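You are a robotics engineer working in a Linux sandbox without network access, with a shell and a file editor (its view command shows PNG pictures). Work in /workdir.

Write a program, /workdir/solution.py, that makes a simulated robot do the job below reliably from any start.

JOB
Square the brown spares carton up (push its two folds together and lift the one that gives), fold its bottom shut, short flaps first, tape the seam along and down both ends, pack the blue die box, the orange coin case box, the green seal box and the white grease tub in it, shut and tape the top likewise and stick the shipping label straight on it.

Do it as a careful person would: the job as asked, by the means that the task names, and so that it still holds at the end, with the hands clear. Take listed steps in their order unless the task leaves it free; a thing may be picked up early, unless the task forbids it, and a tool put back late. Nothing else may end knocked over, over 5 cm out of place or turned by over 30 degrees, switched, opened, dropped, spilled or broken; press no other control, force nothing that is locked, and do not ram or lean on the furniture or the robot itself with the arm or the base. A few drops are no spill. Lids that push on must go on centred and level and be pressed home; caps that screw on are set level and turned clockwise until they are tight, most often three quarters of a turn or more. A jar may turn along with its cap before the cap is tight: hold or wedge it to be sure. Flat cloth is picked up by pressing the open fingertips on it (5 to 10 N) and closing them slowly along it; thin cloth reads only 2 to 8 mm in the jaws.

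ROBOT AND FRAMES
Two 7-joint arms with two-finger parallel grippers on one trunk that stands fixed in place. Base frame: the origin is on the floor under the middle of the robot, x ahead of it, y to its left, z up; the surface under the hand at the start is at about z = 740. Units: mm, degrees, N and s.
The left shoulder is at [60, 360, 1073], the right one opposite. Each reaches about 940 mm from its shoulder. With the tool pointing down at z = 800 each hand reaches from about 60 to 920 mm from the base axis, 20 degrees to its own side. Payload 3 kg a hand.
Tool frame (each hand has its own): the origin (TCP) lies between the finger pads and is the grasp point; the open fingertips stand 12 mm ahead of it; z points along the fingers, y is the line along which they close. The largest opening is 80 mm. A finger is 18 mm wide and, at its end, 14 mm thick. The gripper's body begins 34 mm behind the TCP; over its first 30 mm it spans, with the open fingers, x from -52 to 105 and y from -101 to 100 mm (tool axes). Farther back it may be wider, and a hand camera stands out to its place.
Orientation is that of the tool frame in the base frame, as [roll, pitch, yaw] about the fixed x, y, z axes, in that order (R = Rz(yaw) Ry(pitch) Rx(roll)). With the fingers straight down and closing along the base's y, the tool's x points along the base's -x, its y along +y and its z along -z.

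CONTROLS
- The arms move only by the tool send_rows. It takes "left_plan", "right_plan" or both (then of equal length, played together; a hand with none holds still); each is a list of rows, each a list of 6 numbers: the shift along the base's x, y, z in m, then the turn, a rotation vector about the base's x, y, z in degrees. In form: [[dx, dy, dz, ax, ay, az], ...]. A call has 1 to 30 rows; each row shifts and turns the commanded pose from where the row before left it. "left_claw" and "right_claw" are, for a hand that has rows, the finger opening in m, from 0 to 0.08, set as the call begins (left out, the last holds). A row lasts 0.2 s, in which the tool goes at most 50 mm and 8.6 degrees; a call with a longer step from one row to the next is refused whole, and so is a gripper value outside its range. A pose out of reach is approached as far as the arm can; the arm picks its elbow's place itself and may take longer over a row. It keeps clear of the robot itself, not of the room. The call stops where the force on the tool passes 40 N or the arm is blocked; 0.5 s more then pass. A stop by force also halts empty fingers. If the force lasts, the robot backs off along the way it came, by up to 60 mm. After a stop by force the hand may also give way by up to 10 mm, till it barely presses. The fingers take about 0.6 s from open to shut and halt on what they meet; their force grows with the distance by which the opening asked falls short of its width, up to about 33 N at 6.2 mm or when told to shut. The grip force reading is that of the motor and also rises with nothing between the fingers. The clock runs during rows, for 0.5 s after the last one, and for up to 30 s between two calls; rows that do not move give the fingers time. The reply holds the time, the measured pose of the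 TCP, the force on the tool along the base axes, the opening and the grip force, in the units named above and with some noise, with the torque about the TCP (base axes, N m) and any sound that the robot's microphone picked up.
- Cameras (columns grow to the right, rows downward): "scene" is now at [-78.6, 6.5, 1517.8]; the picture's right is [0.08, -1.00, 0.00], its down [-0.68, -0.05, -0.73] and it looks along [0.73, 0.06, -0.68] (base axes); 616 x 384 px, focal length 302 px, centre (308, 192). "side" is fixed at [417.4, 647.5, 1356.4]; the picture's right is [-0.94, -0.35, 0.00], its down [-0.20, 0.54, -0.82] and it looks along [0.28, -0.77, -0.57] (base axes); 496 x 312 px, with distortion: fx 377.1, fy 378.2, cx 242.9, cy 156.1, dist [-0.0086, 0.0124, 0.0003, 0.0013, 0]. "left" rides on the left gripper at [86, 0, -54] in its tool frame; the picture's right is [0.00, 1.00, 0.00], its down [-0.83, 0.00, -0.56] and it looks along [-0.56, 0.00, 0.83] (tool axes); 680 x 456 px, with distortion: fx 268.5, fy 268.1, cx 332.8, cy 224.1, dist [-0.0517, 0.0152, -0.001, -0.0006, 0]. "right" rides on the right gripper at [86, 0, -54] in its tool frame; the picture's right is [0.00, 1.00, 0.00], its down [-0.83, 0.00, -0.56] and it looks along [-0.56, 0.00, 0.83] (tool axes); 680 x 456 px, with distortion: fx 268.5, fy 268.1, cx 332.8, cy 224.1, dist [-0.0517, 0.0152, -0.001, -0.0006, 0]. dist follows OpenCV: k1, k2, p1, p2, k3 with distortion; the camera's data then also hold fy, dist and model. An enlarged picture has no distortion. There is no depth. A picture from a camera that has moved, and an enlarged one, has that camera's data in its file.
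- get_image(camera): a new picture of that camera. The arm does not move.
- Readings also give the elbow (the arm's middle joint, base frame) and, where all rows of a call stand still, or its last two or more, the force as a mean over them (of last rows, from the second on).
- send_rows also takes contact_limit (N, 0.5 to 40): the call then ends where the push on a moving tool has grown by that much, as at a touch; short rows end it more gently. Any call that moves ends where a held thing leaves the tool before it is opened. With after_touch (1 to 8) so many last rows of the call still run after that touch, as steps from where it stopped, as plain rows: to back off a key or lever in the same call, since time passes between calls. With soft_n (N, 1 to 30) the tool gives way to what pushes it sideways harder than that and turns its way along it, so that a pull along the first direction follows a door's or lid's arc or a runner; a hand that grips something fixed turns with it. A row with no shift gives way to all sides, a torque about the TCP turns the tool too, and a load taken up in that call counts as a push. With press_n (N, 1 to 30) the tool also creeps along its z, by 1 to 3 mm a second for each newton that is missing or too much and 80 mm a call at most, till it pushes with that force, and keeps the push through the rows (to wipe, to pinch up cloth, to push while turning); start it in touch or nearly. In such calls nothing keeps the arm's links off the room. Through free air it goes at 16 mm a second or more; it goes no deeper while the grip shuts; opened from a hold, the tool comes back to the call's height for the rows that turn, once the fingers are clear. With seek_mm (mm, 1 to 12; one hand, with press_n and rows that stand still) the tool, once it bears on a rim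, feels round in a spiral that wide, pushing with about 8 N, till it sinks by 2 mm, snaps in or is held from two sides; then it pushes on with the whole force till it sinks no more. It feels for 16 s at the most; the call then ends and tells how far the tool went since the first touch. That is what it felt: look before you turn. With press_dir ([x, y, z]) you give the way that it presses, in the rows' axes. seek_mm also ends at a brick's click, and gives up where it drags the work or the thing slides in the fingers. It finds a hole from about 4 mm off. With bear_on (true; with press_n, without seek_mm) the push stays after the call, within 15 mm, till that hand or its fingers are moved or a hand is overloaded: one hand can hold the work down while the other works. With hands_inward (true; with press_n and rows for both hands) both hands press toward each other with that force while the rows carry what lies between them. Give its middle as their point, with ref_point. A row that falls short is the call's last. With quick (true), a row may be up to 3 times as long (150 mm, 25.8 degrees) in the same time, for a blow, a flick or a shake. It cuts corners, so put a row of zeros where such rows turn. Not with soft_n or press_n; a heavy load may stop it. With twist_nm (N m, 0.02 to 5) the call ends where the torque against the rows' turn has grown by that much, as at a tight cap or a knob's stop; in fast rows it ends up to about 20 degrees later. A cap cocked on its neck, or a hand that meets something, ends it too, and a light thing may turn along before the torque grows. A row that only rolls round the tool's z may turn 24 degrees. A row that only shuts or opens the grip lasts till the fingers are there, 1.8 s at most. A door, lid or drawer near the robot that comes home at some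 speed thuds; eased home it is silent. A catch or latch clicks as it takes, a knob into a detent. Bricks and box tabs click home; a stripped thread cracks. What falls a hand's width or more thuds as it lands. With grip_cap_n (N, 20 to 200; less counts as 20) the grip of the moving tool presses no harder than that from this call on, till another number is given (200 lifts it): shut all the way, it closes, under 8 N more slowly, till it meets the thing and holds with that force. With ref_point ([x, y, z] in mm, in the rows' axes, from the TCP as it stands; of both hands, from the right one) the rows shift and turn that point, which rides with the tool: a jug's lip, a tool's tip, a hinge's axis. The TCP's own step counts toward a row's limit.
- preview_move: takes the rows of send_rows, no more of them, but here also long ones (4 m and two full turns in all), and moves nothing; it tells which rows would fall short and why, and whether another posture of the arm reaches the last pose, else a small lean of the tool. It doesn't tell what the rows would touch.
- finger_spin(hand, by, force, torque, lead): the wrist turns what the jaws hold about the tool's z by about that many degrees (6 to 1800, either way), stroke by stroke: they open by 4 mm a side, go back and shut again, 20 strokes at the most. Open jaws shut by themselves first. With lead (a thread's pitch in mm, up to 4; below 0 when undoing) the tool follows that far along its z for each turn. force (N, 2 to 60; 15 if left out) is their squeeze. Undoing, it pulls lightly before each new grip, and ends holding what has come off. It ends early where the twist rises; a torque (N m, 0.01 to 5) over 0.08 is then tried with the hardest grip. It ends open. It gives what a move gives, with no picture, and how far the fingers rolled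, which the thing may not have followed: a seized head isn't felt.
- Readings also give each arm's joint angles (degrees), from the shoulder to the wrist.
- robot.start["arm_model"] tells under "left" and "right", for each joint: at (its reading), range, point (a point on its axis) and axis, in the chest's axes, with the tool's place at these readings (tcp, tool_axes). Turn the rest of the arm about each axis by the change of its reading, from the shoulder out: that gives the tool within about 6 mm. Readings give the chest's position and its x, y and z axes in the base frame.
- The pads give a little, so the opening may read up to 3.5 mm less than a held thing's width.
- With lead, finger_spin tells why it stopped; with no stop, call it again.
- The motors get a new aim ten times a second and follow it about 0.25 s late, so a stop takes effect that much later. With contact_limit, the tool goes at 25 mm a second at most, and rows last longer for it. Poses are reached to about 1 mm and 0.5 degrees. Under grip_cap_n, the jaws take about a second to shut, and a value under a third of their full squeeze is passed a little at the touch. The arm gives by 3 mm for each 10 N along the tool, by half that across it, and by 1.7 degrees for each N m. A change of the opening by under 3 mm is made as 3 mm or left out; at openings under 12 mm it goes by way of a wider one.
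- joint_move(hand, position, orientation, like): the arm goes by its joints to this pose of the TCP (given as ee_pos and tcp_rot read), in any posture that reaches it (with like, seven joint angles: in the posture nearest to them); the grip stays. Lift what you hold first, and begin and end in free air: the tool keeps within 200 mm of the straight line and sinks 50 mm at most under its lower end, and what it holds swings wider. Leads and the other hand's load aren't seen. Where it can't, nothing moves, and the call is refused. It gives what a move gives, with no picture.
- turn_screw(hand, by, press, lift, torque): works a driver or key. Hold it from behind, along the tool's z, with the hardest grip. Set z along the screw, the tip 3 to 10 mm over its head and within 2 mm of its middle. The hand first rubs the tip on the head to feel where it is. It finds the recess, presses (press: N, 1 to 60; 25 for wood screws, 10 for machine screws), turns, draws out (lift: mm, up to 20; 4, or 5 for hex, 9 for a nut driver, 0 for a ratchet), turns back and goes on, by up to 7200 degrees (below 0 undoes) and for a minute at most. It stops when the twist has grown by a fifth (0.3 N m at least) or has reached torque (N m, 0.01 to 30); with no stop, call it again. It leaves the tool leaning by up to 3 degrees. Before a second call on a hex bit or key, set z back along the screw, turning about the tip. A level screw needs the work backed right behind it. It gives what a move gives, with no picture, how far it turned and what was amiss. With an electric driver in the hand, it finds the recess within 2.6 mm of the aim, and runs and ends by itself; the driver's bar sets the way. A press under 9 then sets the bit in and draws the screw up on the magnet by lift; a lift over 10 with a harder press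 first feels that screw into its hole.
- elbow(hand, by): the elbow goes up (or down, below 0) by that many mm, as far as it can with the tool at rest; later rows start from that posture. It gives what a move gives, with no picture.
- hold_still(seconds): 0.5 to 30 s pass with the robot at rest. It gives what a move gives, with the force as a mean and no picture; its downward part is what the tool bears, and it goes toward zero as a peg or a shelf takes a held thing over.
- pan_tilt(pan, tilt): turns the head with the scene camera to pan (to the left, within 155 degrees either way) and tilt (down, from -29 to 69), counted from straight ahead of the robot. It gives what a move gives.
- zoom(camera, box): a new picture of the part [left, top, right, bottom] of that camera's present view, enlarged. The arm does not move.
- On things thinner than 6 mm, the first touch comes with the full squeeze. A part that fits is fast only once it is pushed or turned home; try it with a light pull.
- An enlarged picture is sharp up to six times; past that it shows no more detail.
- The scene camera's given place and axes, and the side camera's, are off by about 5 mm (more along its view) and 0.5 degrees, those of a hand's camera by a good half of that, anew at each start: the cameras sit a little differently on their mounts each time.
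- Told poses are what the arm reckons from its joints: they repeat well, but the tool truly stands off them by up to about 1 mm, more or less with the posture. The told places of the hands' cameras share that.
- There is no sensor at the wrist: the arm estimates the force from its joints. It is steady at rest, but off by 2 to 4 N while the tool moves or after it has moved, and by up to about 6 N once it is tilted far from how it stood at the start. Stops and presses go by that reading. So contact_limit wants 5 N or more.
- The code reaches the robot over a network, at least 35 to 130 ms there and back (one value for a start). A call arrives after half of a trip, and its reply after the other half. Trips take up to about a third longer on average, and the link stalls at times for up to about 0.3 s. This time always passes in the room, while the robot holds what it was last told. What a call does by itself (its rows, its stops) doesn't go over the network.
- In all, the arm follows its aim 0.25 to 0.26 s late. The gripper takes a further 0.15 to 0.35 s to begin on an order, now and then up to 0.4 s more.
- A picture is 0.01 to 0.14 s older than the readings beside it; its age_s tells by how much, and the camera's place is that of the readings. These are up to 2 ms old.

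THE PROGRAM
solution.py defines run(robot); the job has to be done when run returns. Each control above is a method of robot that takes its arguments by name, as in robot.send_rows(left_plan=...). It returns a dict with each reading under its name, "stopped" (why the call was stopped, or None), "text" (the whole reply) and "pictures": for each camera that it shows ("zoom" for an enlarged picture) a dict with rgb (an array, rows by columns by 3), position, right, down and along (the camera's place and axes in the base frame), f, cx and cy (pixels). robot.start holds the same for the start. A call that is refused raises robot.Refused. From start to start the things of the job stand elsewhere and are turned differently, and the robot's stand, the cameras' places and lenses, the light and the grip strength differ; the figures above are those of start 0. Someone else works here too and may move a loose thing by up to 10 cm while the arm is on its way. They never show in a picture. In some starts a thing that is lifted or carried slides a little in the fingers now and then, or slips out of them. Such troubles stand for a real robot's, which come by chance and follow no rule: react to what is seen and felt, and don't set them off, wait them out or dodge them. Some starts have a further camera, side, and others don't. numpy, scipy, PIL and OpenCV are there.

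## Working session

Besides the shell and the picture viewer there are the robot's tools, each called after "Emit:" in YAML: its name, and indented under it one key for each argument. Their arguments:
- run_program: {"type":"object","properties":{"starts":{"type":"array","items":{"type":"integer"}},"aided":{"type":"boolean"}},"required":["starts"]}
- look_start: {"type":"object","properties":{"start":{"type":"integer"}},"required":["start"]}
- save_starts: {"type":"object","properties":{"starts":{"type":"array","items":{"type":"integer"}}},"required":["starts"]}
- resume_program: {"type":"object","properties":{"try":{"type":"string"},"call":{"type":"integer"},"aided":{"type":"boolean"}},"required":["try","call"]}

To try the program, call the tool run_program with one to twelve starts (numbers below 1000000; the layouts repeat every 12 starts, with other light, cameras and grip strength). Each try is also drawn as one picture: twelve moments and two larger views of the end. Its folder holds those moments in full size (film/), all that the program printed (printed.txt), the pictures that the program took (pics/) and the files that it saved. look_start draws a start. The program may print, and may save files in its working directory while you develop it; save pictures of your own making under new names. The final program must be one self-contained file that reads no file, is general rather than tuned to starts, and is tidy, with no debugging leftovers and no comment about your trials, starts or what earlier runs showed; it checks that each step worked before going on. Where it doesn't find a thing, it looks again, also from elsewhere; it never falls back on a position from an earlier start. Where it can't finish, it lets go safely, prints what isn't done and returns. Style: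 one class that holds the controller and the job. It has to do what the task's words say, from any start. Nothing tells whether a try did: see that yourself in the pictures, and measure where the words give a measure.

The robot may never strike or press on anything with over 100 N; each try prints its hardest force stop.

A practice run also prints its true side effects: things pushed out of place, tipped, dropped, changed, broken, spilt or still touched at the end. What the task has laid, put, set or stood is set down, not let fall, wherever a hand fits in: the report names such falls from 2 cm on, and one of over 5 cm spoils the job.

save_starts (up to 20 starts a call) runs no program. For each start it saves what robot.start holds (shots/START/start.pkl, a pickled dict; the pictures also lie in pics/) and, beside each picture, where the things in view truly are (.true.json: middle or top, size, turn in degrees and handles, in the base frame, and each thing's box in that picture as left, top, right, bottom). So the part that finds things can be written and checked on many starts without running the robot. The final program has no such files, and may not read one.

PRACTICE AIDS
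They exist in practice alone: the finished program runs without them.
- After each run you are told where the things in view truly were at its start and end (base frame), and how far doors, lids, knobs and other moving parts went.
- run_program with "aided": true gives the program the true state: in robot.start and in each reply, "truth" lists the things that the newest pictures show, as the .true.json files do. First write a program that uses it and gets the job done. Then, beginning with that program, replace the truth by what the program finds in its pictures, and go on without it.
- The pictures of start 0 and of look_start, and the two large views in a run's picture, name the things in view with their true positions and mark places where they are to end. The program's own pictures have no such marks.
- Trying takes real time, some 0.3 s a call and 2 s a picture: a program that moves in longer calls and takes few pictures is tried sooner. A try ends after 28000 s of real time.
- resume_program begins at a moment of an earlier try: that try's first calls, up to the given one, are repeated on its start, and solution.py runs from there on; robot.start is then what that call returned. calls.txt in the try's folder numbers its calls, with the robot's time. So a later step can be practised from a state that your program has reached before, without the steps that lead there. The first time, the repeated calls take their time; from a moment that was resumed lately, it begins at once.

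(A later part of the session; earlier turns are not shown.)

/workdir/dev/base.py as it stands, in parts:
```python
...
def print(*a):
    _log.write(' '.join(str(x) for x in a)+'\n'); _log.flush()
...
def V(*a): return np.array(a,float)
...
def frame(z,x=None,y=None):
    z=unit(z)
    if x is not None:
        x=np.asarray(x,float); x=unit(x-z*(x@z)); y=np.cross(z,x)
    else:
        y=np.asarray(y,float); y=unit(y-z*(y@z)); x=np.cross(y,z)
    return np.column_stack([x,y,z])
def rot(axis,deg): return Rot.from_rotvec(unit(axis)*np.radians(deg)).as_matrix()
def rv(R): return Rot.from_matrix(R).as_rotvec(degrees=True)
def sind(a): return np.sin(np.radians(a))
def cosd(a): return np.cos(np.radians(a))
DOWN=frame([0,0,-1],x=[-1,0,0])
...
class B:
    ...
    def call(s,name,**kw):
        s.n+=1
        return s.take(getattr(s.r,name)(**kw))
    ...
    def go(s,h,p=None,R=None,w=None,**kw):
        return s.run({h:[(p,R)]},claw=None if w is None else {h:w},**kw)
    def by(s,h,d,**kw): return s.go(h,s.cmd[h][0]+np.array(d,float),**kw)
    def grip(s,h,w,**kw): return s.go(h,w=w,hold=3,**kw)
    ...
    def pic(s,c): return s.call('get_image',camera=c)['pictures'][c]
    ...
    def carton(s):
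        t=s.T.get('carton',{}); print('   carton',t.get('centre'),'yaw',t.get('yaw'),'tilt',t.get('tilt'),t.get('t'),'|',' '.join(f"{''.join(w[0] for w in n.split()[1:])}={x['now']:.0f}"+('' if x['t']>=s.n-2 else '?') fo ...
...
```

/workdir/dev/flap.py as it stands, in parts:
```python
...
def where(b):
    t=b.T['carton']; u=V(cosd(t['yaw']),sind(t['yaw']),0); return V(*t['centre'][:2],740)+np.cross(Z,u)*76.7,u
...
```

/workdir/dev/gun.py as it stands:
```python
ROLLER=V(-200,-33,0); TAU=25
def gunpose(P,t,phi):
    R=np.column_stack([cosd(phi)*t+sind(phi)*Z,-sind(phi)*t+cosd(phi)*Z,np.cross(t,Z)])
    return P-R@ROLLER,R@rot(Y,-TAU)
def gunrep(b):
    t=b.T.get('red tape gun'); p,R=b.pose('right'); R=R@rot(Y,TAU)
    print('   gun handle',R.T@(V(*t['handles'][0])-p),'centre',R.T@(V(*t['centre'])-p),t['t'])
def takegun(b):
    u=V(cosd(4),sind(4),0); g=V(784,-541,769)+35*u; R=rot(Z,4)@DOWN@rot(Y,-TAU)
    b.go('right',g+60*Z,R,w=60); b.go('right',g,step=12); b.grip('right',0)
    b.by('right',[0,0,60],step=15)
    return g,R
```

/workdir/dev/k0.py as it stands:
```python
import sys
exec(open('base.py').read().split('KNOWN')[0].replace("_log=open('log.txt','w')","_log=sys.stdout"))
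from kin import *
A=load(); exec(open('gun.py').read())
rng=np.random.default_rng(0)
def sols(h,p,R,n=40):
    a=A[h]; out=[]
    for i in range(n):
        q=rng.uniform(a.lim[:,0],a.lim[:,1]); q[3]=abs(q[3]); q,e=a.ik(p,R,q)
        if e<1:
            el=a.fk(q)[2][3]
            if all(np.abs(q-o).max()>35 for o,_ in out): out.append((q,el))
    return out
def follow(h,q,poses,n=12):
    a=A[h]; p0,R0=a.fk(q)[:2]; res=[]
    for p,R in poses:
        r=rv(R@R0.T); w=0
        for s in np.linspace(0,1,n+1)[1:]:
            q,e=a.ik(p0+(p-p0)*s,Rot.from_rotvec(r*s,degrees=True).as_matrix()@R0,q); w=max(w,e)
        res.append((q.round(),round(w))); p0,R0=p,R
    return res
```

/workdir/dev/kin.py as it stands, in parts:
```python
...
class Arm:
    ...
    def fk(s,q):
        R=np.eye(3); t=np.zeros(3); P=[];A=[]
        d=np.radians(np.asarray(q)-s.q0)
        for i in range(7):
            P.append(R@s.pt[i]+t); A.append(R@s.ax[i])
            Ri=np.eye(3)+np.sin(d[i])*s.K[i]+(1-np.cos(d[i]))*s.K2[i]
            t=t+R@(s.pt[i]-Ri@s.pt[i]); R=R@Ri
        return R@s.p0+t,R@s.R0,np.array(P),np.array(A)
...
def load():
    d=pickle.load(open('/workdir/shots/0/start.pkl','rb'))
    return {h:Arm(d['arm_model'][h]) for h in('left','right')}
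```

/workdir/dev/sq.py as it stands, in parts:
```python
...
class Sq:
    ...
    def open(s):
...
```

Emit:
resume_program:
  try: "030_start0"
  call: 202
  aided: true

```text
start 0: the program ran to its end; ended at 387 s after 21 calls; force stops 0; side effects: sp gun is still touched; picture: runs/032_start0/film.png
truly, at the start (base frame, mm): brown spares carton middle [731.0, -161.0, 742.0], turned -105.0 degrees; blue die box middle [618.0, 131.0, 760.0], turned -73.0 degrees; brown spares carton inside top [688.0, -149.0, 818.0], turned -105.0 degrees; orange coin case box middle [624.0, 32.0, 757.0], turned -41.0 degrees; green seal box middle [724.0, 100.0, 752.0], turned -23.0 degrees; white grease tub middle [645.0, 223.0, 759.0], turned 169.0 degrees; shipping label middle [839.0, 260.0, 815.0], turned -95.0 degrees; brown spares carton back bottom flap middle [607.0, -283.0, 751.0], turned to 0.0 degrees (shut 90.0, open 0.0); brown spares carton back wall middle [693.0, -306.0, 751.0], turned to 178.0 degrees (shut 90.0, open 0.0); brown spares carton right bottom flap middle [602.0, -318.0, 744.0], turned to -0.0 degrees (shut 90.0, open 0.0); brown spares carton front bottom flap middle [645.0, -138.0, 742.0], turned to 0.0 degrees (shut 90.0, open 0.0); brown spares carton left bottom flap middle [658.0, -105.0, 748.0], turned to 0.0 degrees (shut 90.0, open 0.0); brown spares carton left wall middle [740.0, -127.0, 748.0], turned to 2.0 degrees (shut 90.0, open 0.0); brown spares carton back top flap middle [779.0, -328.0, 751.0], turned to 0.0 degrees (shut 90.0, open 0.0); brown spares carton front top flap middle [817.0, -183.0, 742.0], turned to 0.0 degrees (shut 90.0, open 0.0); brown spares carton left top flap middle [822.0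, -148.0, 748.0], turned to 0.0 degrees (shut 90.0, open 0.0)
truly, at the end (base frame, mm): brown spares carton middle [593.0, -129.0, 866.0], turned -89.0 degrees; blue die box middle [619.0, 419.0, 760.0], turned 0.0 degrees; brown spares carton inside top [670.0, -127.0, 911.0], turned -89.0 degrees; orange coin case box middle [719.0, 419.0, 757.0], turned 0.0 degrees; green seal box middle [819.0, 419.0, 752.0], turned -1.0 degrees; white grease tub middle [645.0, 223.0, 759.0], turned 169.0 degrees; shipping label middle [904.0, 316.0, 815.0], turned -169.0 degrees; red tape gun middle [673.0, 95.0, 1126.0], turned -89.0 degrees; label feeder middle [881.0, 278.0, 777.0], turned -113.0 degrees; brown spares carton left bottom flap middle [667.0, -56.0, 913.0], turned to 89.7 degrees (shut 90.0, open 0.0); brown spares carton left wall middle [668.0, -18.0, 866.0], turned to 87.7 degrees (shut 90.0, open 0.0); brown spares carton left top flap middle [668.0, -18.0, 782.0], turned to 0.0 degrees (shut 90.0, open 0.0); brown spares carton front bottom flap middle [632.0, -128.0, 917.0], turned to 89.6 degrees (shut 90.0, open 0.0); brown spares carton back bottom flap middle [709.0, -132.0, 917.0], turned to 89.6 degrees (shut 90.0, open 0.0); brown spares carton back wall middle [747.0, -131.0, 866.0], turned to 92.3 degrees (shut 90.0, open 0.0)
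truly, parts that move: brown spares carton back bottom flap turns from 90 (shut) to 0 (open) degrees: 0 at the start, 0 to 89.7 on the way, 89.6 at the end; brown spares carton back wall turns from 90 (shut) to 0 (open) degrees: 178 at the start, 92.3 to 178 on the way, 92.3 at the end; brown spares carton right bottom flap turns from 90 (shut) to 0 (open) degrees: -0 at the start, -0 to -0 on the way, -0 at the end; brown spares carton front bottom flap turns from 90 (shut) to 0 (open) degrees: 0 at the start, 0 to 89.6 on the way, 89.6 at the end; brown spares carton left bottom flap turns from 90 (shut) to 0 (open) degrees: 0 at the start, 0 to 89.7 on the way, 89.7 at the end; brown spares carton left wall turns from 90 (shut) to 0 (open) degrees: 2 at the start, 2 to 87.7 on the way, 87.7 at the end; brown spares carton back top flap turns from 90 (shut) to 0 (open) degrees: 0 at the start, 0 to 0.6 on the way, 0.6 at the end; brown spares carton front top flap turns from 90 (shut) to 0 (open) degrees: 0 at the start, 0 to 1.4 on the way, 1.4 at the end
```

```bash
cd /workdir; ./dev/pr; ./dev/zm 3 0.65 2 9
```

```text
#1 l [700.9 300.3 900. ] e[0.9 0.3 0. ] a0.2 F[0.2 1.9 2.5] w49.9
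#2 l [790.5 301.1 899.8] e[ 0.5  1.1 -0.2] a0.2 F[-1.8  0.6  3.1] w49.9
   !! ['heard: rip, rip']
   !! ['heard: rip, rip']
#4 r [ 671.7  117.  1079. ] e[0.7 3.1 0.5] a0.3 F[ 0.6  3.4 -3.6] w22.0
   carton [594.0, -107.0, 866.0] yaw -90.0 tilt 90 5 | bbf=90 fbf=90 lbf=90 lw=88
   M [-0.62, 0.14, -0.31]
   !! ['heard: rip']
#6 r [ 672.1  143.3 1078.1] e[ 1.1  2.6 -1.4] a0.8 F[ 0.2  4.1 -5.6] w22.0
   carton [594.0, -107.0, 866.0] yaw -90.0 tilt 90 7 | bbf=90 fbf=90 lbf=90 lw=88
   M [-0.23, 0.35, -0.56]
#8 r [ 671.7  154.6 1069. ] e[ 0.7  2.9 -0.5] a0.4 F[ 0.3  3.8 -7.1] w22.0
   carton [594.0, -107.0, 866.0] yaw -90.0 tilt 90 9 | bbf=90 fbf=90 lbf=90 lw=88
   M [-0.14, 0.2, -0.44]
#10 r [ 672.3  149.8 1039. ] e[ 1.3  3.1 -0.5] a0.4 F[-0.9  3.8 -4.8] w22.0
   carton [594.0, -111.0, 866.0] yaw -90.0 tilt 90 11 | bbf=90 fbf=90 lbf=90 lw=88
   M [-0.13, 0.35, -0.29]
#12 r [ 671.8  143.6 1008.1] e[ 0.8  2.9 -1.4] a0.4 F[ 0.   3.8 -3.9] w22.0
   carton [593.0, -118.0, 866.0] yaw -90.0 tilt 90 13 | bbf=90 fbf=90 lbf=90 lw=88
   M [-0.08, 0.64, -0.46]
#14 r [ 672.   108.9 1033.9] e[ 1.   2.2 -0.9] a0.6 F[ 0.8  2.7 -7.9] w22.0
   carton [593.0, -121.0, 866.0] yaw -89.0 tilt 90 15 | bbf=90 fbf=90 lbf=90 lw=88
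   M [0.01, 0.02, -0.45]
#16 r [ 672.2   77.7 1048.6] e[ 1.2  2.9 -1.5] a0.5 F[-1.6  4.8 -5.2] w22.0
   carton [593.0, -129.0, 866.0] yaw -89.0 tilt 90 17 | bbf=90 fbf=90 lbf=90 lw=88
   M [-0.27, 0.43, -0.49]
#18 r [ 672.   140.1 1032.4] e[ 1.   3.4 -2.4] a0.2 F[-0.3  2.8 -4.6] w22.0
   carton [593.0, -129.0, 866.0] yaw -89.0 tilt 90 19 | bbf=90 fbf=90 lbf=90 lw=88
   M [0.05, 0.55, -0.39]
   !! ['heard: snap']
#20 r [ 671.8  139.1 1168. ] e[ 0.8  4.3 -2.1] a0.5 F[-0.5  2.9 -6.8] w22.0
   carton [593.0, -129.0, 866.0] yaw -89.0 tilt 90 21 | bbf=90 fbf=90 lbf=90 lw=88
   M [0.0, 0.24, -0.26]
```

View /tmp/m.png

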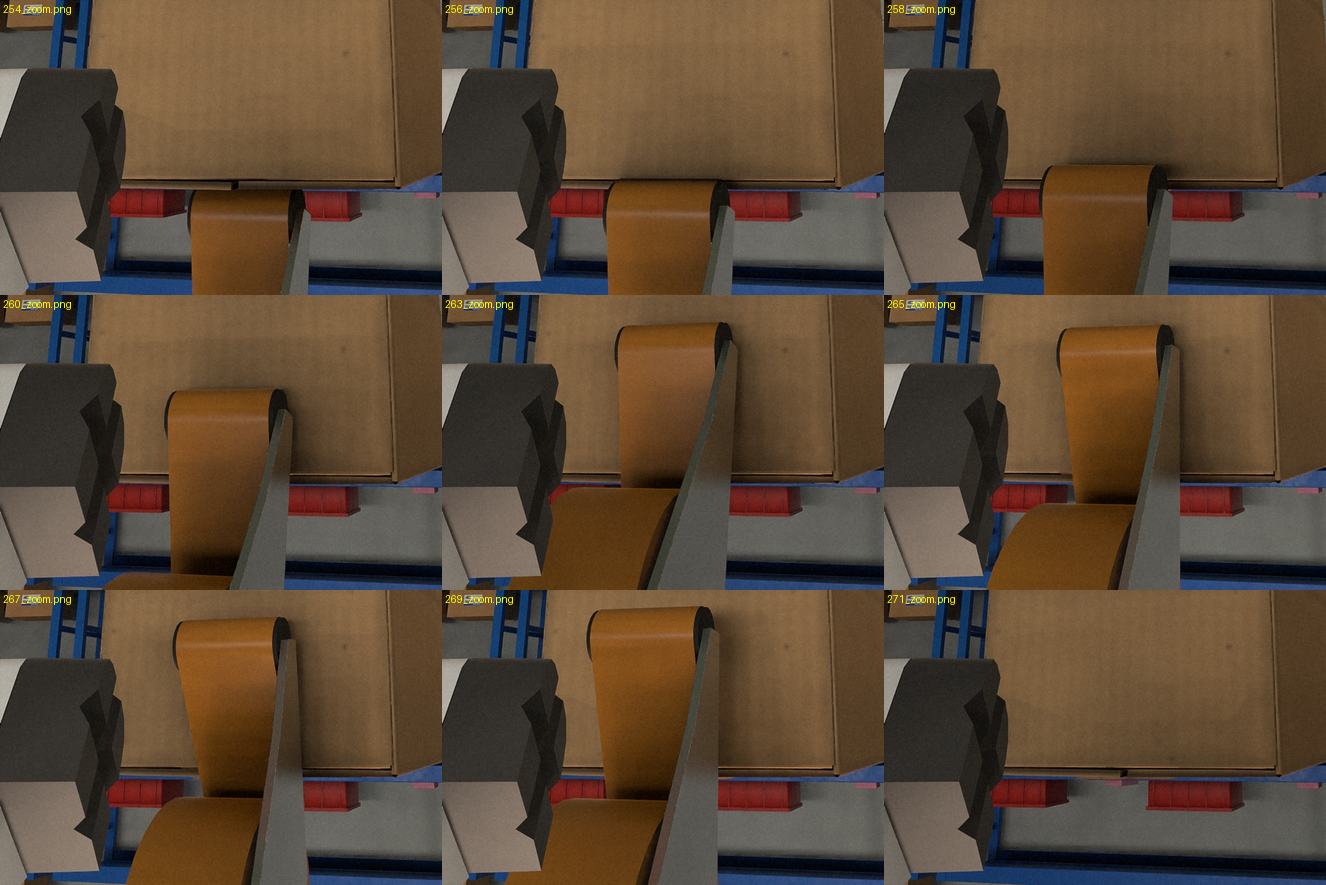

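```bash
cd /workdir/dev; python3 - <<'E'
exec(open('k0.py').read())
for h in A:
    a=A[h]; print(h,a.q0,a.lim.tolist()); print(a.pt); print(a.ax.round(2).tolist()); print(a.p0)
    p,R,P,Ax=a.fk(np.zeros(7)); print(P,p,R, Ax.round(2).tolist())
E
```

```text
left [ 18.7  -6.    4.8 127.2   0.5  58.8  23.2] [[-164.0, 164.0], [-99.0, 99.0], [-164.0, 164.0], [6.0, 174.0], [-164.0, 164.0], [-33.0, 179.0], [-209.0, 119.0]]
[[  60.   360.  1073. ]
 [  60.   360.  1073. ]
 [  28.8  370.6 1387.3]
 [ 104.   337.8 1395.8]
 [ 444.9  191.2 1267.2]
 [ 444.9  191.2 1267.2]
 [ 525.8  156.6 1160.1]]
[[0.0, 0.0, -1.0], [0.32, 0.95, 0.0], [0.1, -0.03, -0.99], [0.4, 0.92, 0.01], [-0.79, 0.34, 0.52], [0.39, 0.92, 0.0], [0.0, -0.0, 1.0]]
[ 525.7  156.7 1060.1]
[[  60.   360.  1073. ]
 [  60.   360.  1073. ]
 [  60.   360.  1389. ]
 [ 142.5  360.  1389. ]
 [  59.9  360.  1772.9]
 [  59.9  360.  1772.9]
 [ -28.2  360.  1879.9]] [ -28.1  360.  1979.9] [[ 1. -0.  0.]
 [ 0.  1.  0.]
 [-0. -0.  1.]] [[0.0, 0.0, -1.0], [-0.0, 1.0, 0.0], [0.0, -0.0, -1.0], [0.0, 1.0, -0.0], [-0.0, -0.0, -1.0], [-0.0, 1.0, -0.0], [-0.0, -0.0, -1.0]]
right [  6.7   7.    4.8 113.1  -0.7  59.9  11.8] [[-164.0, 164.0], [-99.0, 99.0], [-164.0, 164.0], [6.0, 174.0], [-164.0, 164.0], [-33.0, 179.0], [-209.0, 119.0]]
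[[  60.  -360.  1073. ]
 [  60.  -360.  1073. ]
 [  98.5 -355.5 1386.6]
 [ 178.7 -339.1 1376.5]
 [ 544.5 -263.4 1255.3]
 [ 544.5 -263.4 1255.3]
 [ 630.7 -245.4 1148.3]]
[[0.0, 0.0, 1.0], [-0.12, 0.99, 0.0], [0.12, 0.01, 0.99], [-0.2, 0.98, 0.01], [0.85, 0.18, -0.5], [-0.21, 0.98, -0.0], [0.0, -0.0, -1.0]]
[ 630.7 -245.4 1048.3]
[[  60.  -360.  1073. ]
 [  60.  -360.  1073. ]
 [  60.  -360.  1389. ]
 [ 142.5 -360.  1389. ]
 [  59.9 -359.9 1772.9]
 [  59.9 -359.9 1772.9]
 [ -28.1 -360.  1879.9]] [ -28.1 -360.  1979.9] [[ 1. -0.  0.]
 [ 0.  1. -0.]
 [-0.  0.  1.]] [[0.0, 0.0, 1.0], [-0.0, 1.0, 0.0], [-0.0, 0.0, 1.0], [-0.0, 1.0, -0.0], [-0.0, 0.0, 1.0], [-0.0, 1.0, -0.0], [0.0, -0.0, 1.0]]
```

```bash
cd /workdir/dev; cat > k3.py <<'E'
exec(open('k0.py').read())
def balls(h,q,gun=None):
    p,R,P,Ax=A[h].fk(q); out=[]
    def seg(a,b,r,n=None):
        n=n or int(np.linalg.norm(b-a)/25)+2
        for s in np.linspace(0,1,n): out.append(np.r_[a+(b-a)*s,r])
    seg(P[0],P[2],62); seg(P[3]-Ax[3]*45,P[3]+Ax[3]*45,60); F=P[4]-(P[4]-P[3])@Ax[4]*Ax[4]
    seg(P[3],F,58); seg(F,P[4],58); seg(P[4]-Ax[5]*40,P[4]+Ax[5]*40,52); seg(P[4],p-R[:,2]*207,50); seg(p-R[:,2]*240,p-R[:,2]*130,45)
    seg(p+R@V(0,-78,-60),p+R@V(0,78,-60),26); seg(p+R@V(-30,0,-60),p+R@V(86,0,-55),22); seg(p+R@V(0,30,-20),p+R@V(0,30,3),10); seg(p+R@V(0,-30,-20),p+R@V(0,-30,3),10)
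    if gun is not None:
        G=R@rot(Y,gun); seg(p+G@V(90,0,0),p+G@V(-30,0,0),13)
        for a in range(0,360,45): out.append(np.r_[p+G@V(-96+30*cosd(a),26+30*sind(a),0),30])
        seg(p+G@V(-200,-33,-15),p+G@V(-200,-33,15),14); seg(p+G@V(-190,-25,0),p+G@V(-130,0,0),27)
    return np.array(out)
def clear(a,b): return (np.linalg.norm(a[:,None,:3]-b[None,:,:3],axis=2)-a[:,None,3]-b[None,:,3]).min()
def margin(h,q):
    a=A[h]; return min((q-a.lim[:,0]).min(),(a.lim[:,1]-q).min(),q[3]-25)
if __name__=='__main__':
    QR=[[12.7,45.2,51.8,87.3,-112.8,85.6,-120.7],[19.8,55.4,48.6,79.4,-117.3,87.3,-117.9]]
    RB=np.vstack([balls('right',np.array(q),25) for q in QR]); print(A['right'].fk(np.array(QR[1]))[2])
    res=[]
    for i in range(500):
        az=rng.uniform(-150,60); el=rng.uniform(0,90); z=V(cosd(az)*cosd(el),sind(az)*cosd(el),-sind(el))
        y=np.cross(Z,V(cosd(az),sind(az),0)); R=frame(z,y=y*rng.choice([-1,1]))
        p=V(rng.uniform(600,745),rng.uniform(-160,-20),932)
        for q,e in sols('left',p,R,3):
            res.append((clear(RB,balls('left',q)),az,el,p,R[:,0],q,e))
    res.sort(key=lambda r:-r[0])
    for r in res[:25]: print(round(r[0]),round(r[1]),round(r[2]),r[3].round(),r[4],r[5].round(),r[6].round())
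E
time python3 k3.py
```

```text
[[  60.  -360.  1073. ]
 [  60.  -360.  1073. ]
 [ 304.7 -271.9 1252.4]
 [ 312.9 -203.2 1207.5]
 [ 466.3  140.9 1096.6]
 [ 466.3  140.9 1096.6]
 [ 580.7  183.8 1031.3]]
69 40 9 [ 635. -136.  932.] [-0.1 -0.1 -1. ] [ 95.  96. -84.  68.  10.  64.  94.] [ 117.   41. 1031.]
63 33 29 [ 670. -145.  932.] [0.4 0.3 0.9] [ -90.  -96.   91.   68.   38.   59. -106.] [ 140.   45. 1039.]
62 38 15 [ 618. -149.  932.] [-0.2 -0.2 -1. ] [ 98.  96. -85.  71.  18.  63.  89.] [ 100.   38. 1033.]
62 54 1 [613. -97. 932.] [0. 0. 1.] [ 86.  83. -61.  60. -23.  86. -69.] [ 154.   47. 1073.]
53 28 27 [ 614. -105.  932.] [-0.4 -0.2 -0.9] [107.  96. -85.  94.  40.  45.  67.] [  44.   36. 1035.]
42 30 7 [ 656. -137.  932.] [0.1 0.1 1. ] [-95. -69. 128.  75. -44.  57. -61.] [ 151.   53. 1137.]
39 14 51 [ 648. -147.  932.] [0.8 0.2 0.6] [ -83.  -96.   87.   81.   75.   58. -145.] [ 106.   38. 1044.]
28 1 20 [ 651. -113.  932.] [-0.3 -0.  -0.9] [104.  96. -77.  98.  69.   9.  30.] [  63.   38. 1021.]
27 13 49 [ 700. -151.  932.] [0.7 0.2 0.7] [ -93.  -96.   87.   70.   74.   56. -143.] [ 161.   51. 1045.]
25 -13 18 [601. -32. 932.] [-0.3  0.1 -1. ] [-67. -91. 104. 110. 156.  12. -63.] [  10.   38. 1049.]
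25 43 49 [ 615. -109.  932.] [-0.5 -0.5 -0.7] [-83. -96.  85.  79.  59.  75.  66.] [ 102.   37. 1048.]
24 27 27 [638. -92. 932.] [0.4 0.2 0.9] [ 98.  68. -66.  96.  -8.  34. -86.] [  94.   47. 1160.]
23 -1 27 [609. -69. 932.] [ 0.5 -0.   0.9] [-87. -68. 121.  84. 160. -19.  91.] [ 112.   48. 1154.]
23 -26 26 [ 744. -158.  932.] [-0.4  0.2 -0.9] [ 82.  92. -77.  68. 125.  17. -42.] [ 183.   59. 1044.]
23 43 49 [ 615. -109.  932.] [-0.5 -0.5 -0.7] [ 97.  90. -89.  80.  52.  70.  68.] [ 101.   36. 1072.]
23 33 53 [ 699. -111.  932.] [-0.7 -0.4 -0.6] [ 82.  96. -97.  65.  69.  72.  55.] [ 182.   58. 1052.]
22 21 8 [ 712. -132.  932.] [-0.1 -0.1 -1. ] [-97. -76. 118.  74. -36.  39. 114.] [ 168.   54. 1110.]
17 56 13 [633. -58. 932.] [0.1 0.2 1. ] [-94. -74. 121.  71. -18.  77. -70.] [ 153.   51. 1121.]
17 56 13 [633. -58. 932.] [0.1 0.2 1. ] [ 88.  76. -62.  71. -14.  76. -72.] [ 147.   47. 1111.]
16 -11 19 [ 647. -125.  932.] [-0.3  0.1 -0.9] [ 92.  80. -66.  74. 160. -11. -84.] [ 125.   41. 1096.]
12 4 47 [ 667. -120.  932.] [-0.7 -0.  -0.7] [-82. -94.  92.  89.  82.  46.  18.] [  98.   37. 1046.]
10 24 36 [625. -59. 932.] [-0.5 -0.2 -0.8] [105.  74. -73. 106.  28.  29.  63.] [  58.   40. 1139.]
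10 18 14 [654. -89. 932.] [-0.2 -0.1 -1. ] [-82. -71. 112.  99. -35.  24. 116.] [  95.   44. 1148.]
9 -2 42 [628. -98. 932.] [-0.7  0.  -0.7] [-79. -67. 114. 104.  60.  15.  13.] [  77.   47. 1163.]
8 -3 24 [612. -30. 932.] [ 0.4 -0.   0.9] [ 100.   63.  -60.  123.   33.  -19. -141.] [  77.   52. 1180.]
real	0m19.419s
user	0m19.521s
sys	0m0.076s
```

```bash
cd /workdir; ls shots/0 shots/0/pics; cat dev/top.py | head -40; python3 - <<'E'
import json,glob
for s in range(12):
    T={}
    for f in glob.glob(f'shots/{s}/pics/*.true.json'):
        d=json.load(open(f))
        for x in (d if isinstance(d,list) else d.get('things')): T[x['name']]=x
    def g(n): 
        x=T.get(n); return '%4d,%4d,%4d'%(x['centre'][0],x['centre'][1],x['yaw']) if x else ' '*14
    print(s,' | '.join(g(n) for n in ['brown spares carton','red tape gun','label feeder','shipping label','blue die box','orange coin case box','green seal box','white grease tub']))
E
```

```text
shots/0:
pics
start.pkl

shots/0/pics:
000_left.json
000_left.png
000_left.true.json
000_right.json
000_right.png
000_right.true.json
000_scene.json
000_scene.png
000_scene.true.json
000_side.json
000_side.png
000_side.true.json
import pickle,numpy as np,cv2,json
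exec(open('base.py').read().split('KNOWN')[0].replace("_log=open('log.txt','w')","_log=sys.stdout"))
ims=[]
for k in range(12):
    d=pickle.load(open(f'/workdir/shots/{k}/start.pkl','rb')); c=d['pictures']['scene']
    xs=np.arange(1150,450,-2.5); ys=np.arange(650,-850,-2.5)
    P=np.stack(np.broadcast_arrays(xs[:,None],ys[None,:],740.),-1).reshape(-1,3)
    uv=proj(c,P).reshape(len(xs),len(ys),2).astype(np.float32)
    im=cv2.remap(np.asarray(c['rgb']),uv[...,0],uv[...,1],cv2.INTER_CUBIC)
    for x in range(500,1150,100):
        r=int((1150-x)/2.5); im[r,::4]=(255,255,0); cv2.putText(im,str(x),(0,r),0,.3,(255,255,0))
    for y in range(-800,650,200):
        r=int((650-y)/2.5); im[::4,r]=(255,255,0); cv2.putText(im,str(y),(r,275),0,.3,(255,255,0))
    cv2.putText(im,str(k),(570,20),0,.6,(255,255,255)); ims.append(im)
Image.fromarray(np.vstack([np.hstack(ims[i:i+3]) for i in range(0,12,3)])).save('/tmp/m.png')
0  731,-161,-105 |                |                |  839, 260, -95 |  618, 131, -73 |  624,  32, -41 |  724, 100, -23 |  645, 223, 169
1  779,-288,-108 |                |  917,  52, -94 |  891,  54, -94 |  766, -56,-111 |  800, 133,   7 |  689,  45,  58 |  849,-109,   0
2  744,-262, -77 |                |  894, 105, -67 |  870,  94, -67 |  649, 120, 111 |  741, 237, 103 |  744, -63, -52 |  729,  45, -98
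3  774,-256,-112 |                |  880, -10, -70 |  856, -19, -70 |  672,  71,  82 |  763, 204, -12 |  591, 237,  98 |  649, -78,  80
4  740,-195, -90 |                |  871,  90, -90 |  845,  90, -90 |  602, -34, -86 |  739, 206, -27 |  602, 131,  76 |  848, -49, -10
5                |                |                |  873, -28,-108 |  637, -22,  30 |  785, 179,-136 |  742,  63,  88 |  761, -83,-122
6  740,-195, -90 |                |                |  845,  90, -90 |  631,  43,  98 |  756,  55, -59 |  618, 190,  16 |  783, -30, 105
7  697,-229,-100 |                |                |  855,  32, -87 |  628, -48, -16 |  638,  75,-170 |  721, 201,  88 |  757,  55,  48
8  696,-210, -94 |                |  864, 152, -87 |  838, 151, -87 |  684, -40,-161 |  696, 220, 128 |  714,  88, 151 |  877, -55, -67
9  759,-205,-120 |                |                |  844,  46, -56 |  634,  34, -90 |  723, 165, 104 |  621, 201,  89 |  714,   0, -78
10  695,-227, -97 |  756,-594,  17 |                |  855,  35, -98 |  727,  30, -90 |  689, 180, -11 |  884, 160,  -2 |  891, -87, 101
11  719,-156, -82 |                |  890,  81, -63 |  867,  69, -63 |  618, 262,-143 |  718, 218, -74 |  616,  46, -59 |  720,  54, 172
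```

```bash
cd /workdir/dev; python3 top.py; cat > k4.py <<'E'
exec(open('k3.py').read().split("if __name__")[0])
def gp(P,t,phi,tau):
    p,R=gunpose(P,t,phi); return p,R@rot(Y,TAU-tau)
def best(h,q,p,R):
    a=A[h]; q,e=a.ik(p,R,q,margin=0)
    if e>1: return q,-e
    for it in range(25):
        pp,RR,P,Ax=a.fk(q); J=np.vstack([np.cross(Ax,pp-P).T,200*Ax.T]); n=np.linalg.svd(J)[2][-1]
        c=[(margin(h,q),q)]
        for s in(-4,4):
            q2,e=a.ik(p,R,q+s*n,margin=0)
            if e<1: c.append((min(margin(h,q2),30),q2))
        m,q2=max(c,key=lambda x:x[0])
        if q2 is q: break
        q=q2
    return q,margin(h,q)
def path(c,t,tau,top):
    E=c-t*125; N=c+t*125
    return [gp(P,t,ph,tau) for P,ph in [(E-t*15+Z*(top-55),90),(E+Z*(top+12),90),(c+Z*(top+12),70),(N+Z*(top+12),38),(N+Z*(top-55),38),(N+Z*(top-55),52)]]
if __name__=='__main__':
  a=A['right']
  for tau in (0,20):
    q0,e=a.ik(V(700,-400,1000),DOWN,a.q0)
    for ang in (140,155,170):
      for cy in (-150,-50,50):
        t=V(cosd(ang),sind(ang),0); out=[]
        for cx,top in ((650,920),(705,920),(650,848),(705,848)):
            q=q0; p0,R0=a.fk(q)[:2]; ms=[]; qs=[]
            for p,R in path(V(cx,cy,0),t,tau,top):
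                r=rv(R@R0.T)
                for s in np.linspace(0,1,7)[1:]: q,m=best('right',q,p0+(p-p0)*s,Rot.from_rotvec(r*s,degrees=True).as_matrix()@R0)
                ms.append(round(m)); qs.append(q.round()); p0,R0=p,R
            out.append(ms)
        print(tau,ang,cy,out,qs[0],qs[4],flush=True)
E
time python3 k4.py
```

```text
Traceback (most recent call last):
  File "/workdir/dev/k4.py", line 34, in <module>
    print(tau,ang,cy,out,qs[0],qs[4],flush=True)
    ~~~~~^^^^^^^^^^^^^^^^^^^^^^^^^^^^^^^^^^^^^^^
TypeError: print() got an unexpected keyword argument 'flush'

real	0m1.045s
user	0m1.149s
sys	0m0.088s
```

View /tmp/m.png

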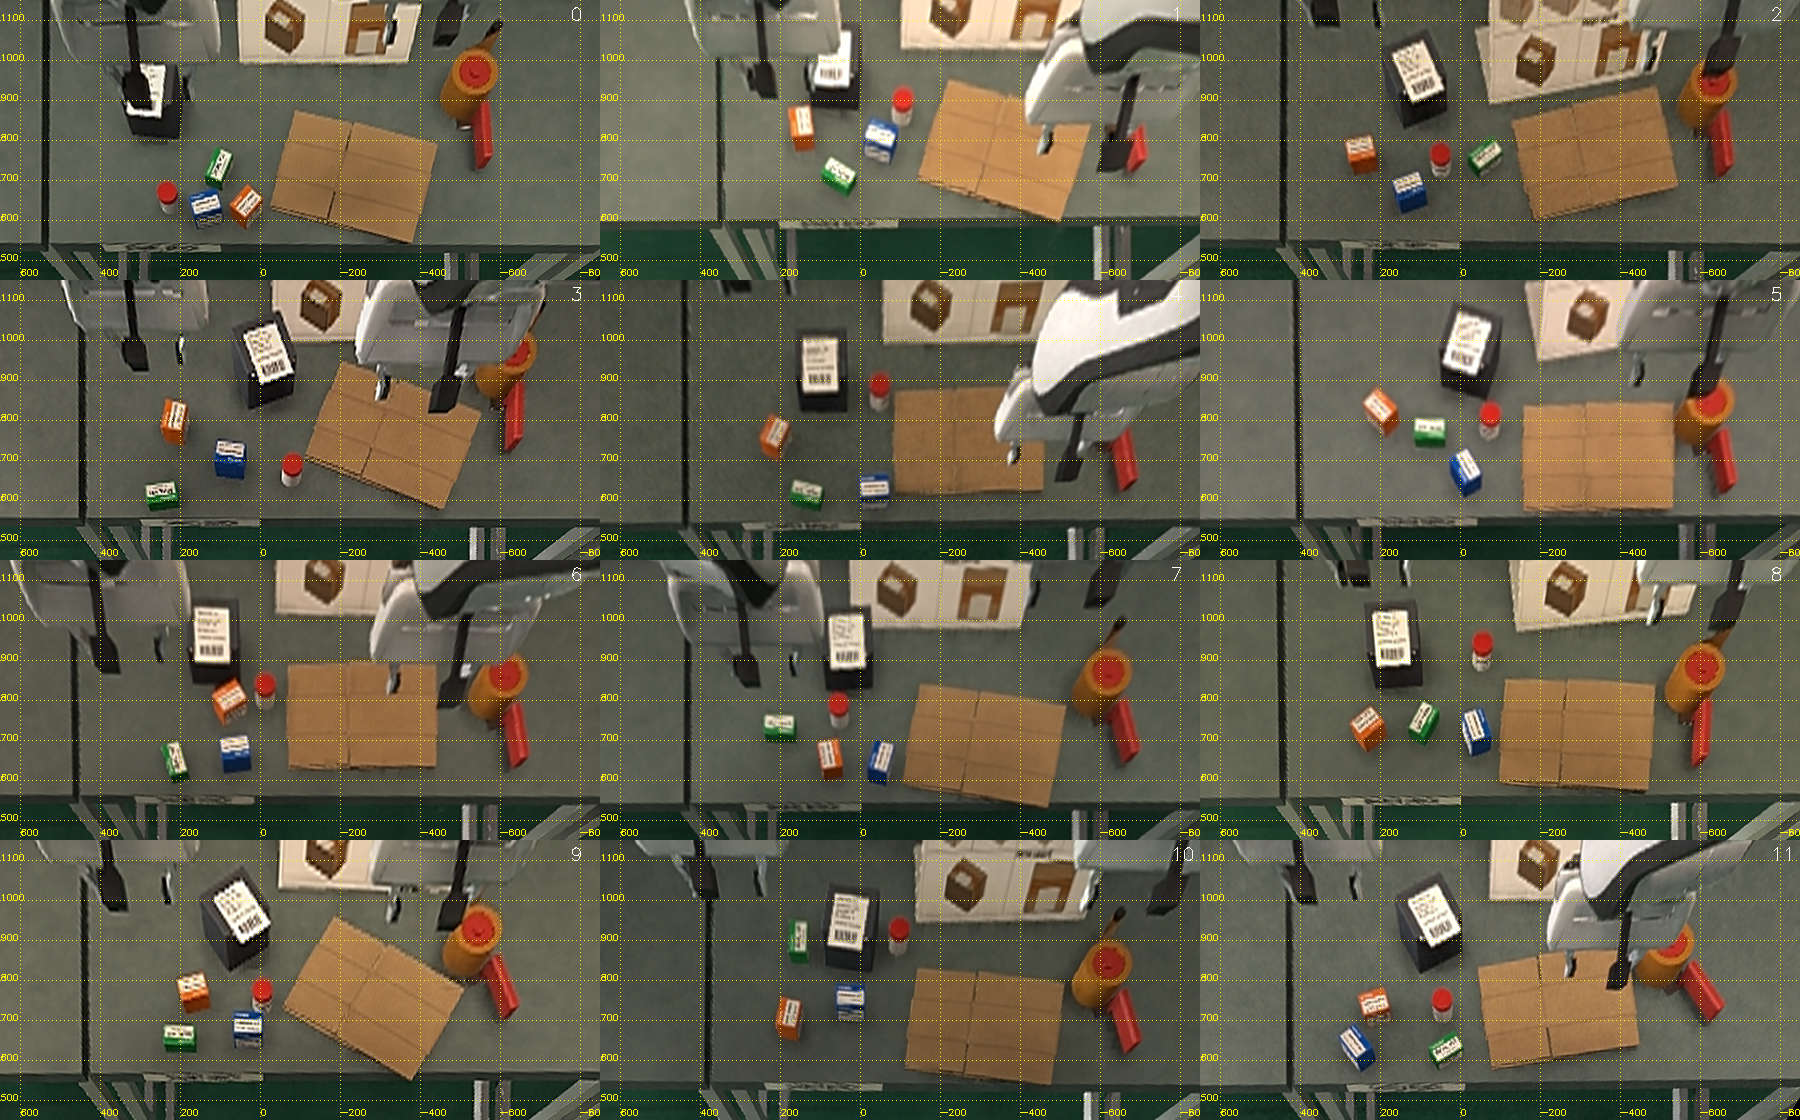

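```bash
cd /workdir/dev; sed -i 's/,flush=True//' k4.py; time python3 k4.py
```

```text
0 140 -150 [[51, 51, 30, -11, -2, 2], [55, 56, 34, 0, 0, 8], [50, 50, 30, -1, 10, 9], [55, 55, 32, 4, 11, 13]] [-19.  42.  22.  93. 109.  54.  36.] [ -46.   68.   73.  138.  153.   45. -102.]
0 140 -50 [[43, 44, 19, -28, -47, -43], [49, 50, 25, -21, -13, -8], [42, 42, 18, -11, 4, 1], [48, 48, 24, -10, 4, 3]] [-13.  44.  26.  90. 116.  47.  31.] [ -35.   93.   77.  125.  160.   42. -129.]
0 140 50 [[35, 36, 8, -21, -38, -35], [44, 45, 14, -25, -41, -38], [34, 34, 6, -14, 1, -3], [43, 42, 12, -14, 2, -3]] [ -6.  49.  30.  82. 121.  38.  26.] [ -18.   97.   80.  111.  162.   44. -132.]
0 155 -150 [[64, 65, 41, 20, 21, 25], [53, 56, 52, 28, 29, 31], [57, 65, 41, 21, 24, 26], [47, 55, 52, 29, 30, 32]] [-16.  52.  22.  76.  91.  62.  50.] [-60.  69.  78. 143. 128.  28. -83.]
0 155 -50 [[62, 62, 41, 10, 12, 17], [50, 54, 46, 17, 18, 24], [55, 62, 39, 12, 19, 21], [45, 53, 45, 19, 24, 27]] [-9. 54. 25. 74. 94. 54. 48.] [-38.  57.  72. 136. 140.  41. -82.]
0 155 50 [[58, 60, 33, 0, 2, 6], [42, 45, 41, 7, 8, 13], [50, 58, 32, 2, 10, 11], [40, 46, 39, 9, 14, 17]] [-1. 59. 29. 65. 95. 45. 48.] [-22.  65.  70. 122. 150.  39. -91.]
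0 170 -150 [[52, 56, 48, 11, 12, 17], [30, 37, 58, 20, 20, 26], [46, 55, 47, 12, 15, 19], [27, 37, 58, 21, 23, 28]] [-19.  71.  40.  52.  58.  67.  66.] [-70.  49.  77. 151.  90.  42. -42.]
0 170 -50 [[50, 54, 52, 28, 26, 29], [27, 34, 49, 31, 31, 35], [44, 53, 51, 26, 26, 30], [23, 34, 56, 30, 32, 36]] [-12.  75.  47.  48.  54.  59.  68.] [-51.  56.  76. 142. 107.  35. -56.]
0 170 50 [[41, 45, 55, 27, 25, 27], [7, 22, 31, 36, 39, 34], [39, 46, 55, 30, 33, 37], [-3, 22, 33, 38, 33, 32]] [-1. 96. 90. 30.  1. 50. 84.] [-34.  66.  75. 129. 120.  28. -70.]
20 140 -150 [[61, 52, 41, 10, 0, 6], [55, 47, 46, 8, -4, 6], [65, 63, 30, -2, -22, -12], [62, 57, 35, -5, -25, -13]] [-10.  37.  14.  91.  93.  40.  56.] [135.  99. -79. 136. 164.  37.  60.]
20 140 -50 [[62, 53, 28, 13, 4, 10], [55, 46, 34, 12, 3, 9], [58, 62, 21, 4, -10, 0], [60, 57, 26, 2, -13, -3]] [-3. 39. 18. 88. 97. 31. 54.] [130.  99. -80. 119. 164.  25.  61.]
20 140 50 [[56, 52, 29, 20, 11, 15], [52, 42, 30, 18, 9, 14], [52, 54, 17, 9, 1, 5], [54, 53, 21, 9, 0, 4]] [ 4. 45. 22. 80. 98. 22. 55.] [122.  99. -82.  98. 164.  12.  61.]
20 155 -150 [[55, 48, 43, 11, -2, 17], [48, 42, 53, 14, 5, 22], [62, 56, 42, -3, -5, 10], [51, 50, 52, 5, 2, 16]] [-8. 47. 13. 76. 77. 53. 65.] [ 65.   3. -31. 152. 162.  54. -44.]
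20 155 -50 [[53, 47, 51, 7, -10, 8], [45, 40, 59, 7, -7, 12], [61, 55, 44, -12, -33, -19], [49, 48, 51, -9, -21, 4]] [-1. 49. 16. 74. 78. 44. 67.] [-12.  20.  52. 139. 164.  47. -60.]
20 155 50 [[50, 43, 46, 8, -2, 6], [40, 34, 50, 7, -5, 8], [55, 52, 34, -3, -22, -10], [40, 43, 45, -7, -25, -12]] [ 7. 54. 18. 65. 76. 37. 71.] [134.  99. -82. 123. 164.  39.  57.]
20 170 -150 [[50, 45, 47, 18, 16, 25], [30, 31, 57, 26, 24, 30], [52, 52, 45, 16, 18, 25], [30, 34, 53, 2, 1, 13]] [-22.  69.  49.  56.  29.  58.  82.] [-71.  89.  74. 166.  -1. -32.  26.]
20 170 -50 [[47, 42, 52, 20, 16, 27], [25, 28, 62, 27, 22, 33], [49, 49, 50, 15, 14, 25], [26, 31, 45, 22, 21, 33]] [-13.  72.  52.  51.  25.  51.  86.] [-41.  21.  73. 147. 143.  45. -55.]
20 170 50 [[40, 37, 61, 12, 4, 20], [-4, 9, 54, 14, 11, 27], [40, 44, 60, 4, 1, 14], [-3, 19, 34, -39, -42, -16]] [ 1. 86. 69. 30.  0. 51. 98.] [-34.  92.  78. 142.   2. -33.  32.]
real	0m10.338s
user	0m10.477s
sys	0m0.044s
```

```bash
cd /workdir/dev; tail -3 ../runs/025*/calls.txt; sed -i 's/TAU=25/TAU=0/' gun.py; cat > yaw.py <<'E'
def pinchyaw(b,h,c,u,k,top,c1,ang,xdir):
    v=np.cross(Z,u); R=frame(-Z,x=xdir*u); P=c+k*v*76.7; P[2]=top-14
    b.go(h,P+Z*60,R,w=50); b.go(h,P,step=15); b.grip(h,0); print(b.last[h+'_joint angles'])
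    path=[]
    for s in np.linspace(0,1,7)[1:]:
        Q=rot(Z,ang*s); path.append((c+(c1-c)*s+Q@(P-c),Q@R))
    b.run({h:path},step=12,dstep=5,hold=1); print(b.last[h+'_joint angles'])
    b.grip(h,40); b.by(h,Z*60); b.pic('scene'); b.carton()
def longs(b,c,u,zh,betas,tilt=25,w=60):
    v=np.cross(Z,u); v=v*np.sign(v[1]); H=(('left',1),('right',-1))
    def at(k,be,back=0):
        i=-k*v; R=frame(i*sind(tilt)-Z*cosd(tilt),x=-i); d=i*sind(be)+Z*cosd(be); n=-i*cosd(be)+Z*sind(be)
        P=V(c[0],c[1],zh)+k*v*75+d*45+n*(3.4+back); cs=[R@V(e,0,12) for e in(-9,9)]; m=R@V(0,0,12)
        return P-m+n*(m@n-min(x@n for x in cs)),R
    b.run({h:[(at(k,0,30)[0]+Z*70,at(k,0)[1]),at(k,0,30)] for h,k in H},claw={'left':w,'right':w})
    a0=0
    for a1 in betas:
        if a1<0: b.call('hold_still',seconds=-a1); b.pic('scene'); print('hold',-a1); b.carton(); continue
        b.run({h:[at(k,be) for be in np.linspace(a0,a1,int(abs(a1-a0)/10)+2)] for h,k in H},step=6,hold=2); a0=a1
        b.pic('scene'); b.carton()
    b.run({h:[(b.cmd[h][0]+Z*30+k*v*30,None),(b.cmd[h][0]+Z*120+k*v*120,None)] for h,k in H},step=20); b.pic('scene'); b.carton()
E
cat > e1.py <<'E'
def run(robot):
    b=B(robot); b.pic('scene'); c,u=where(b); b.carton()
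    b.go('left',[600,250,1050],DOWN)
    pinchyaw(b,'right',c,u,-1,992,V(670,-70,740),78,1)
    b.go('right',[620,-300,1050],DOWN)
    c,u=where(b); longs(b,c,u,917,[30,60,90,-2,60,90,-6])
E
./mk sq.py flap.py gun.py yaw.py e1.py
```

```text
119 231.9 s get_image
120 234.2 s send_rows
121 234.3 s get_image
```

Emit:
resume_program:
  try: "025_start0"
  call: 121
  aided: true

```text
start 0: the program ran to its end; ended at 283 s after 27 calls; force stops 0; side effects: none; picture: runs/033_start0/film.png
truly, at the start (base frame, mm): brown spares carton middle [731.0, -161.0, 742.0], turned -105.0 degrees; blue die box middle [618.0, 131.0, 760.0], turned -73.0 degrees; brown spares carton inside top [688.0, -149.0, 818.0], turned -105.0 degrees; orange coin case box middle [624.0, 32.0, 757.0], turned -41.0 degrees; green seal box middle [724.0, 100.0, 752.0], turned -23.0 degrees; white grease tub middle [645.0, 223.0, 759.0], turned 169.0 degrees; shipping label middle [839.0, 260.0, 815.0], turned -95.0 degrees; brown spares carton back bottom flap middle [607.0, -283.0, 751.0], turned to 0.0 degrees (shut 90.0, open 0.0); brown spares carton back wall middle [693.0, -306.0, 751.0], turned to 178.0 degrees (shut 90.0, open 0.0); brown spares carton right bottom flap middle [602.0, -318.0, 744.0], turned to -0.0 degrees (shut 90.0, open 0.0); brown spares carton front bottom flap middle [645.0, -138.0, 742.0], turned to 0.0 degrees (shut 90.0, open 0.0); brown spares carton left bottom flap middle [658.0, -105.0, 748.0], turned to 0.0 degrees (shut 90.0, open 0.0); brown spares carton left wall middle [740.0, -127.0, 748.0], turned to 2.0 degrees (shut 90.0, open 0.0); brown spares carton back top flap middle [779.0, -328.0, 751.0], turned to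 0.0 degrees (shut 90.0, open 0.0); brown spares carton front top flap middle [817.0, -183.0, 742.0], turned to 0.0 degrees (shut 90.0, open 0.0); brown spares carton left top flap middle [822.0, -148.0, 748.0], turned to 0.0 degrees (shut 90.0, open 0.0)
truly, at the end (base frame, mm): brown spares carton middle [653.0, -143.0, 866.0], turned -12.0 degrees; blue die box middle [619.0, 419.0, 760.0], turned 0.0 degrees; brown spares carton inside top [670.0, -68.0, 911.0], turned -12.0 degrees; orange coin case box middle [719.0, 419.0, 757.0], turned 0.0 degrees; green seal box middle [819.0, 419.0, 752.0], turned -1.0 degrees; white grease tub middle [645.0, 223.0, 759.0], turned 169.0 degrees; shipping label middle [904.0, 316.0, 815.0], turned -169.0 degrees; brown spares carton back bottom flap middle [686.0, -22.0, 942.0], turned to 48.8 degrees (shut 90.0, open 0.0); brown spares carton front bottom flap middle [659.0, -115.0, 943.0], turned to 47.6 degrees (shut 90.0, open 0.0); brown spares carton back wall middle [692.0, 6.0, 866.0], turned to 92.6 degrees (shut 90.0, open 0.0); brown spares carton left bottom flap middle [600.0, -54.0, 914.0], turned to 88.9 degrees (shut 90.0, open 0.0); brown spares carton right bottom flap middle [745.0, -82.0, 914.0], turned to 89.1 degrees (shut 90.0, open 0.0); brown spares carton left wall middle [563.0, -44.0, 866.0], turned to 87.4 degrees (shut 90.0, open 0.0); brown spares carton right wall middle [782.0, -92.0, 866.0], turned to 87.4 degrees (shut 90.0, open 0.0); brown spares carton back top flap middle [692.0, 5.0, 778.0], turned to 1.6 degrees (shut 90.0, open 0.0); brown spares carton front top flap middle [654.0, -142.0, 778.0], turned to 1.2 degrees (shut 90.0, open 0.0)
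truly, parts that move: brown spares carton back bottom flap turns from 90 (shut) to 0 (open) degrees: 0 at the start, 0 to 83.8 on the way, 48.8 at the end; brown spares carton back wall turns from 90 (shut) to 0 (open) degrees: 178 at the start, 91.6 to 178 on the way, 92.6 at the end; brown spares carton right bottom flap turns from 90 (shut) to 0 (open) degrees: -0 at the start, -0 to 89.5 on the way, 89.1 at the end; brown spares carton front bottom flap turns from 90 (shut) to 0 (open) degrees: 0 at the start, 0 to 81.9 on the way, 47.6 at the end; brown spares carton left bottom flap turns from 90 (shut) to 0 (open) degrees: 0 at the start, 0 to 89.5 on the way, 88.9 at the end; brown spares carton left wall turns from 90 (shut) to 0 (open) degrees: 2 at the start, 2 to 88.4 on the way, 87.4 at the end; brown spares carton back top flap turns from 90 (shut) to 0 (open) degrees: 0 at the start, 0 to 1.6 on the way, 1.6 at the end; brown spares carton front top flap turns from 90 (shut) to 0 (open) degrees: 0 at the start, 0 to 1.2 on the way, 1.2 at the end
```

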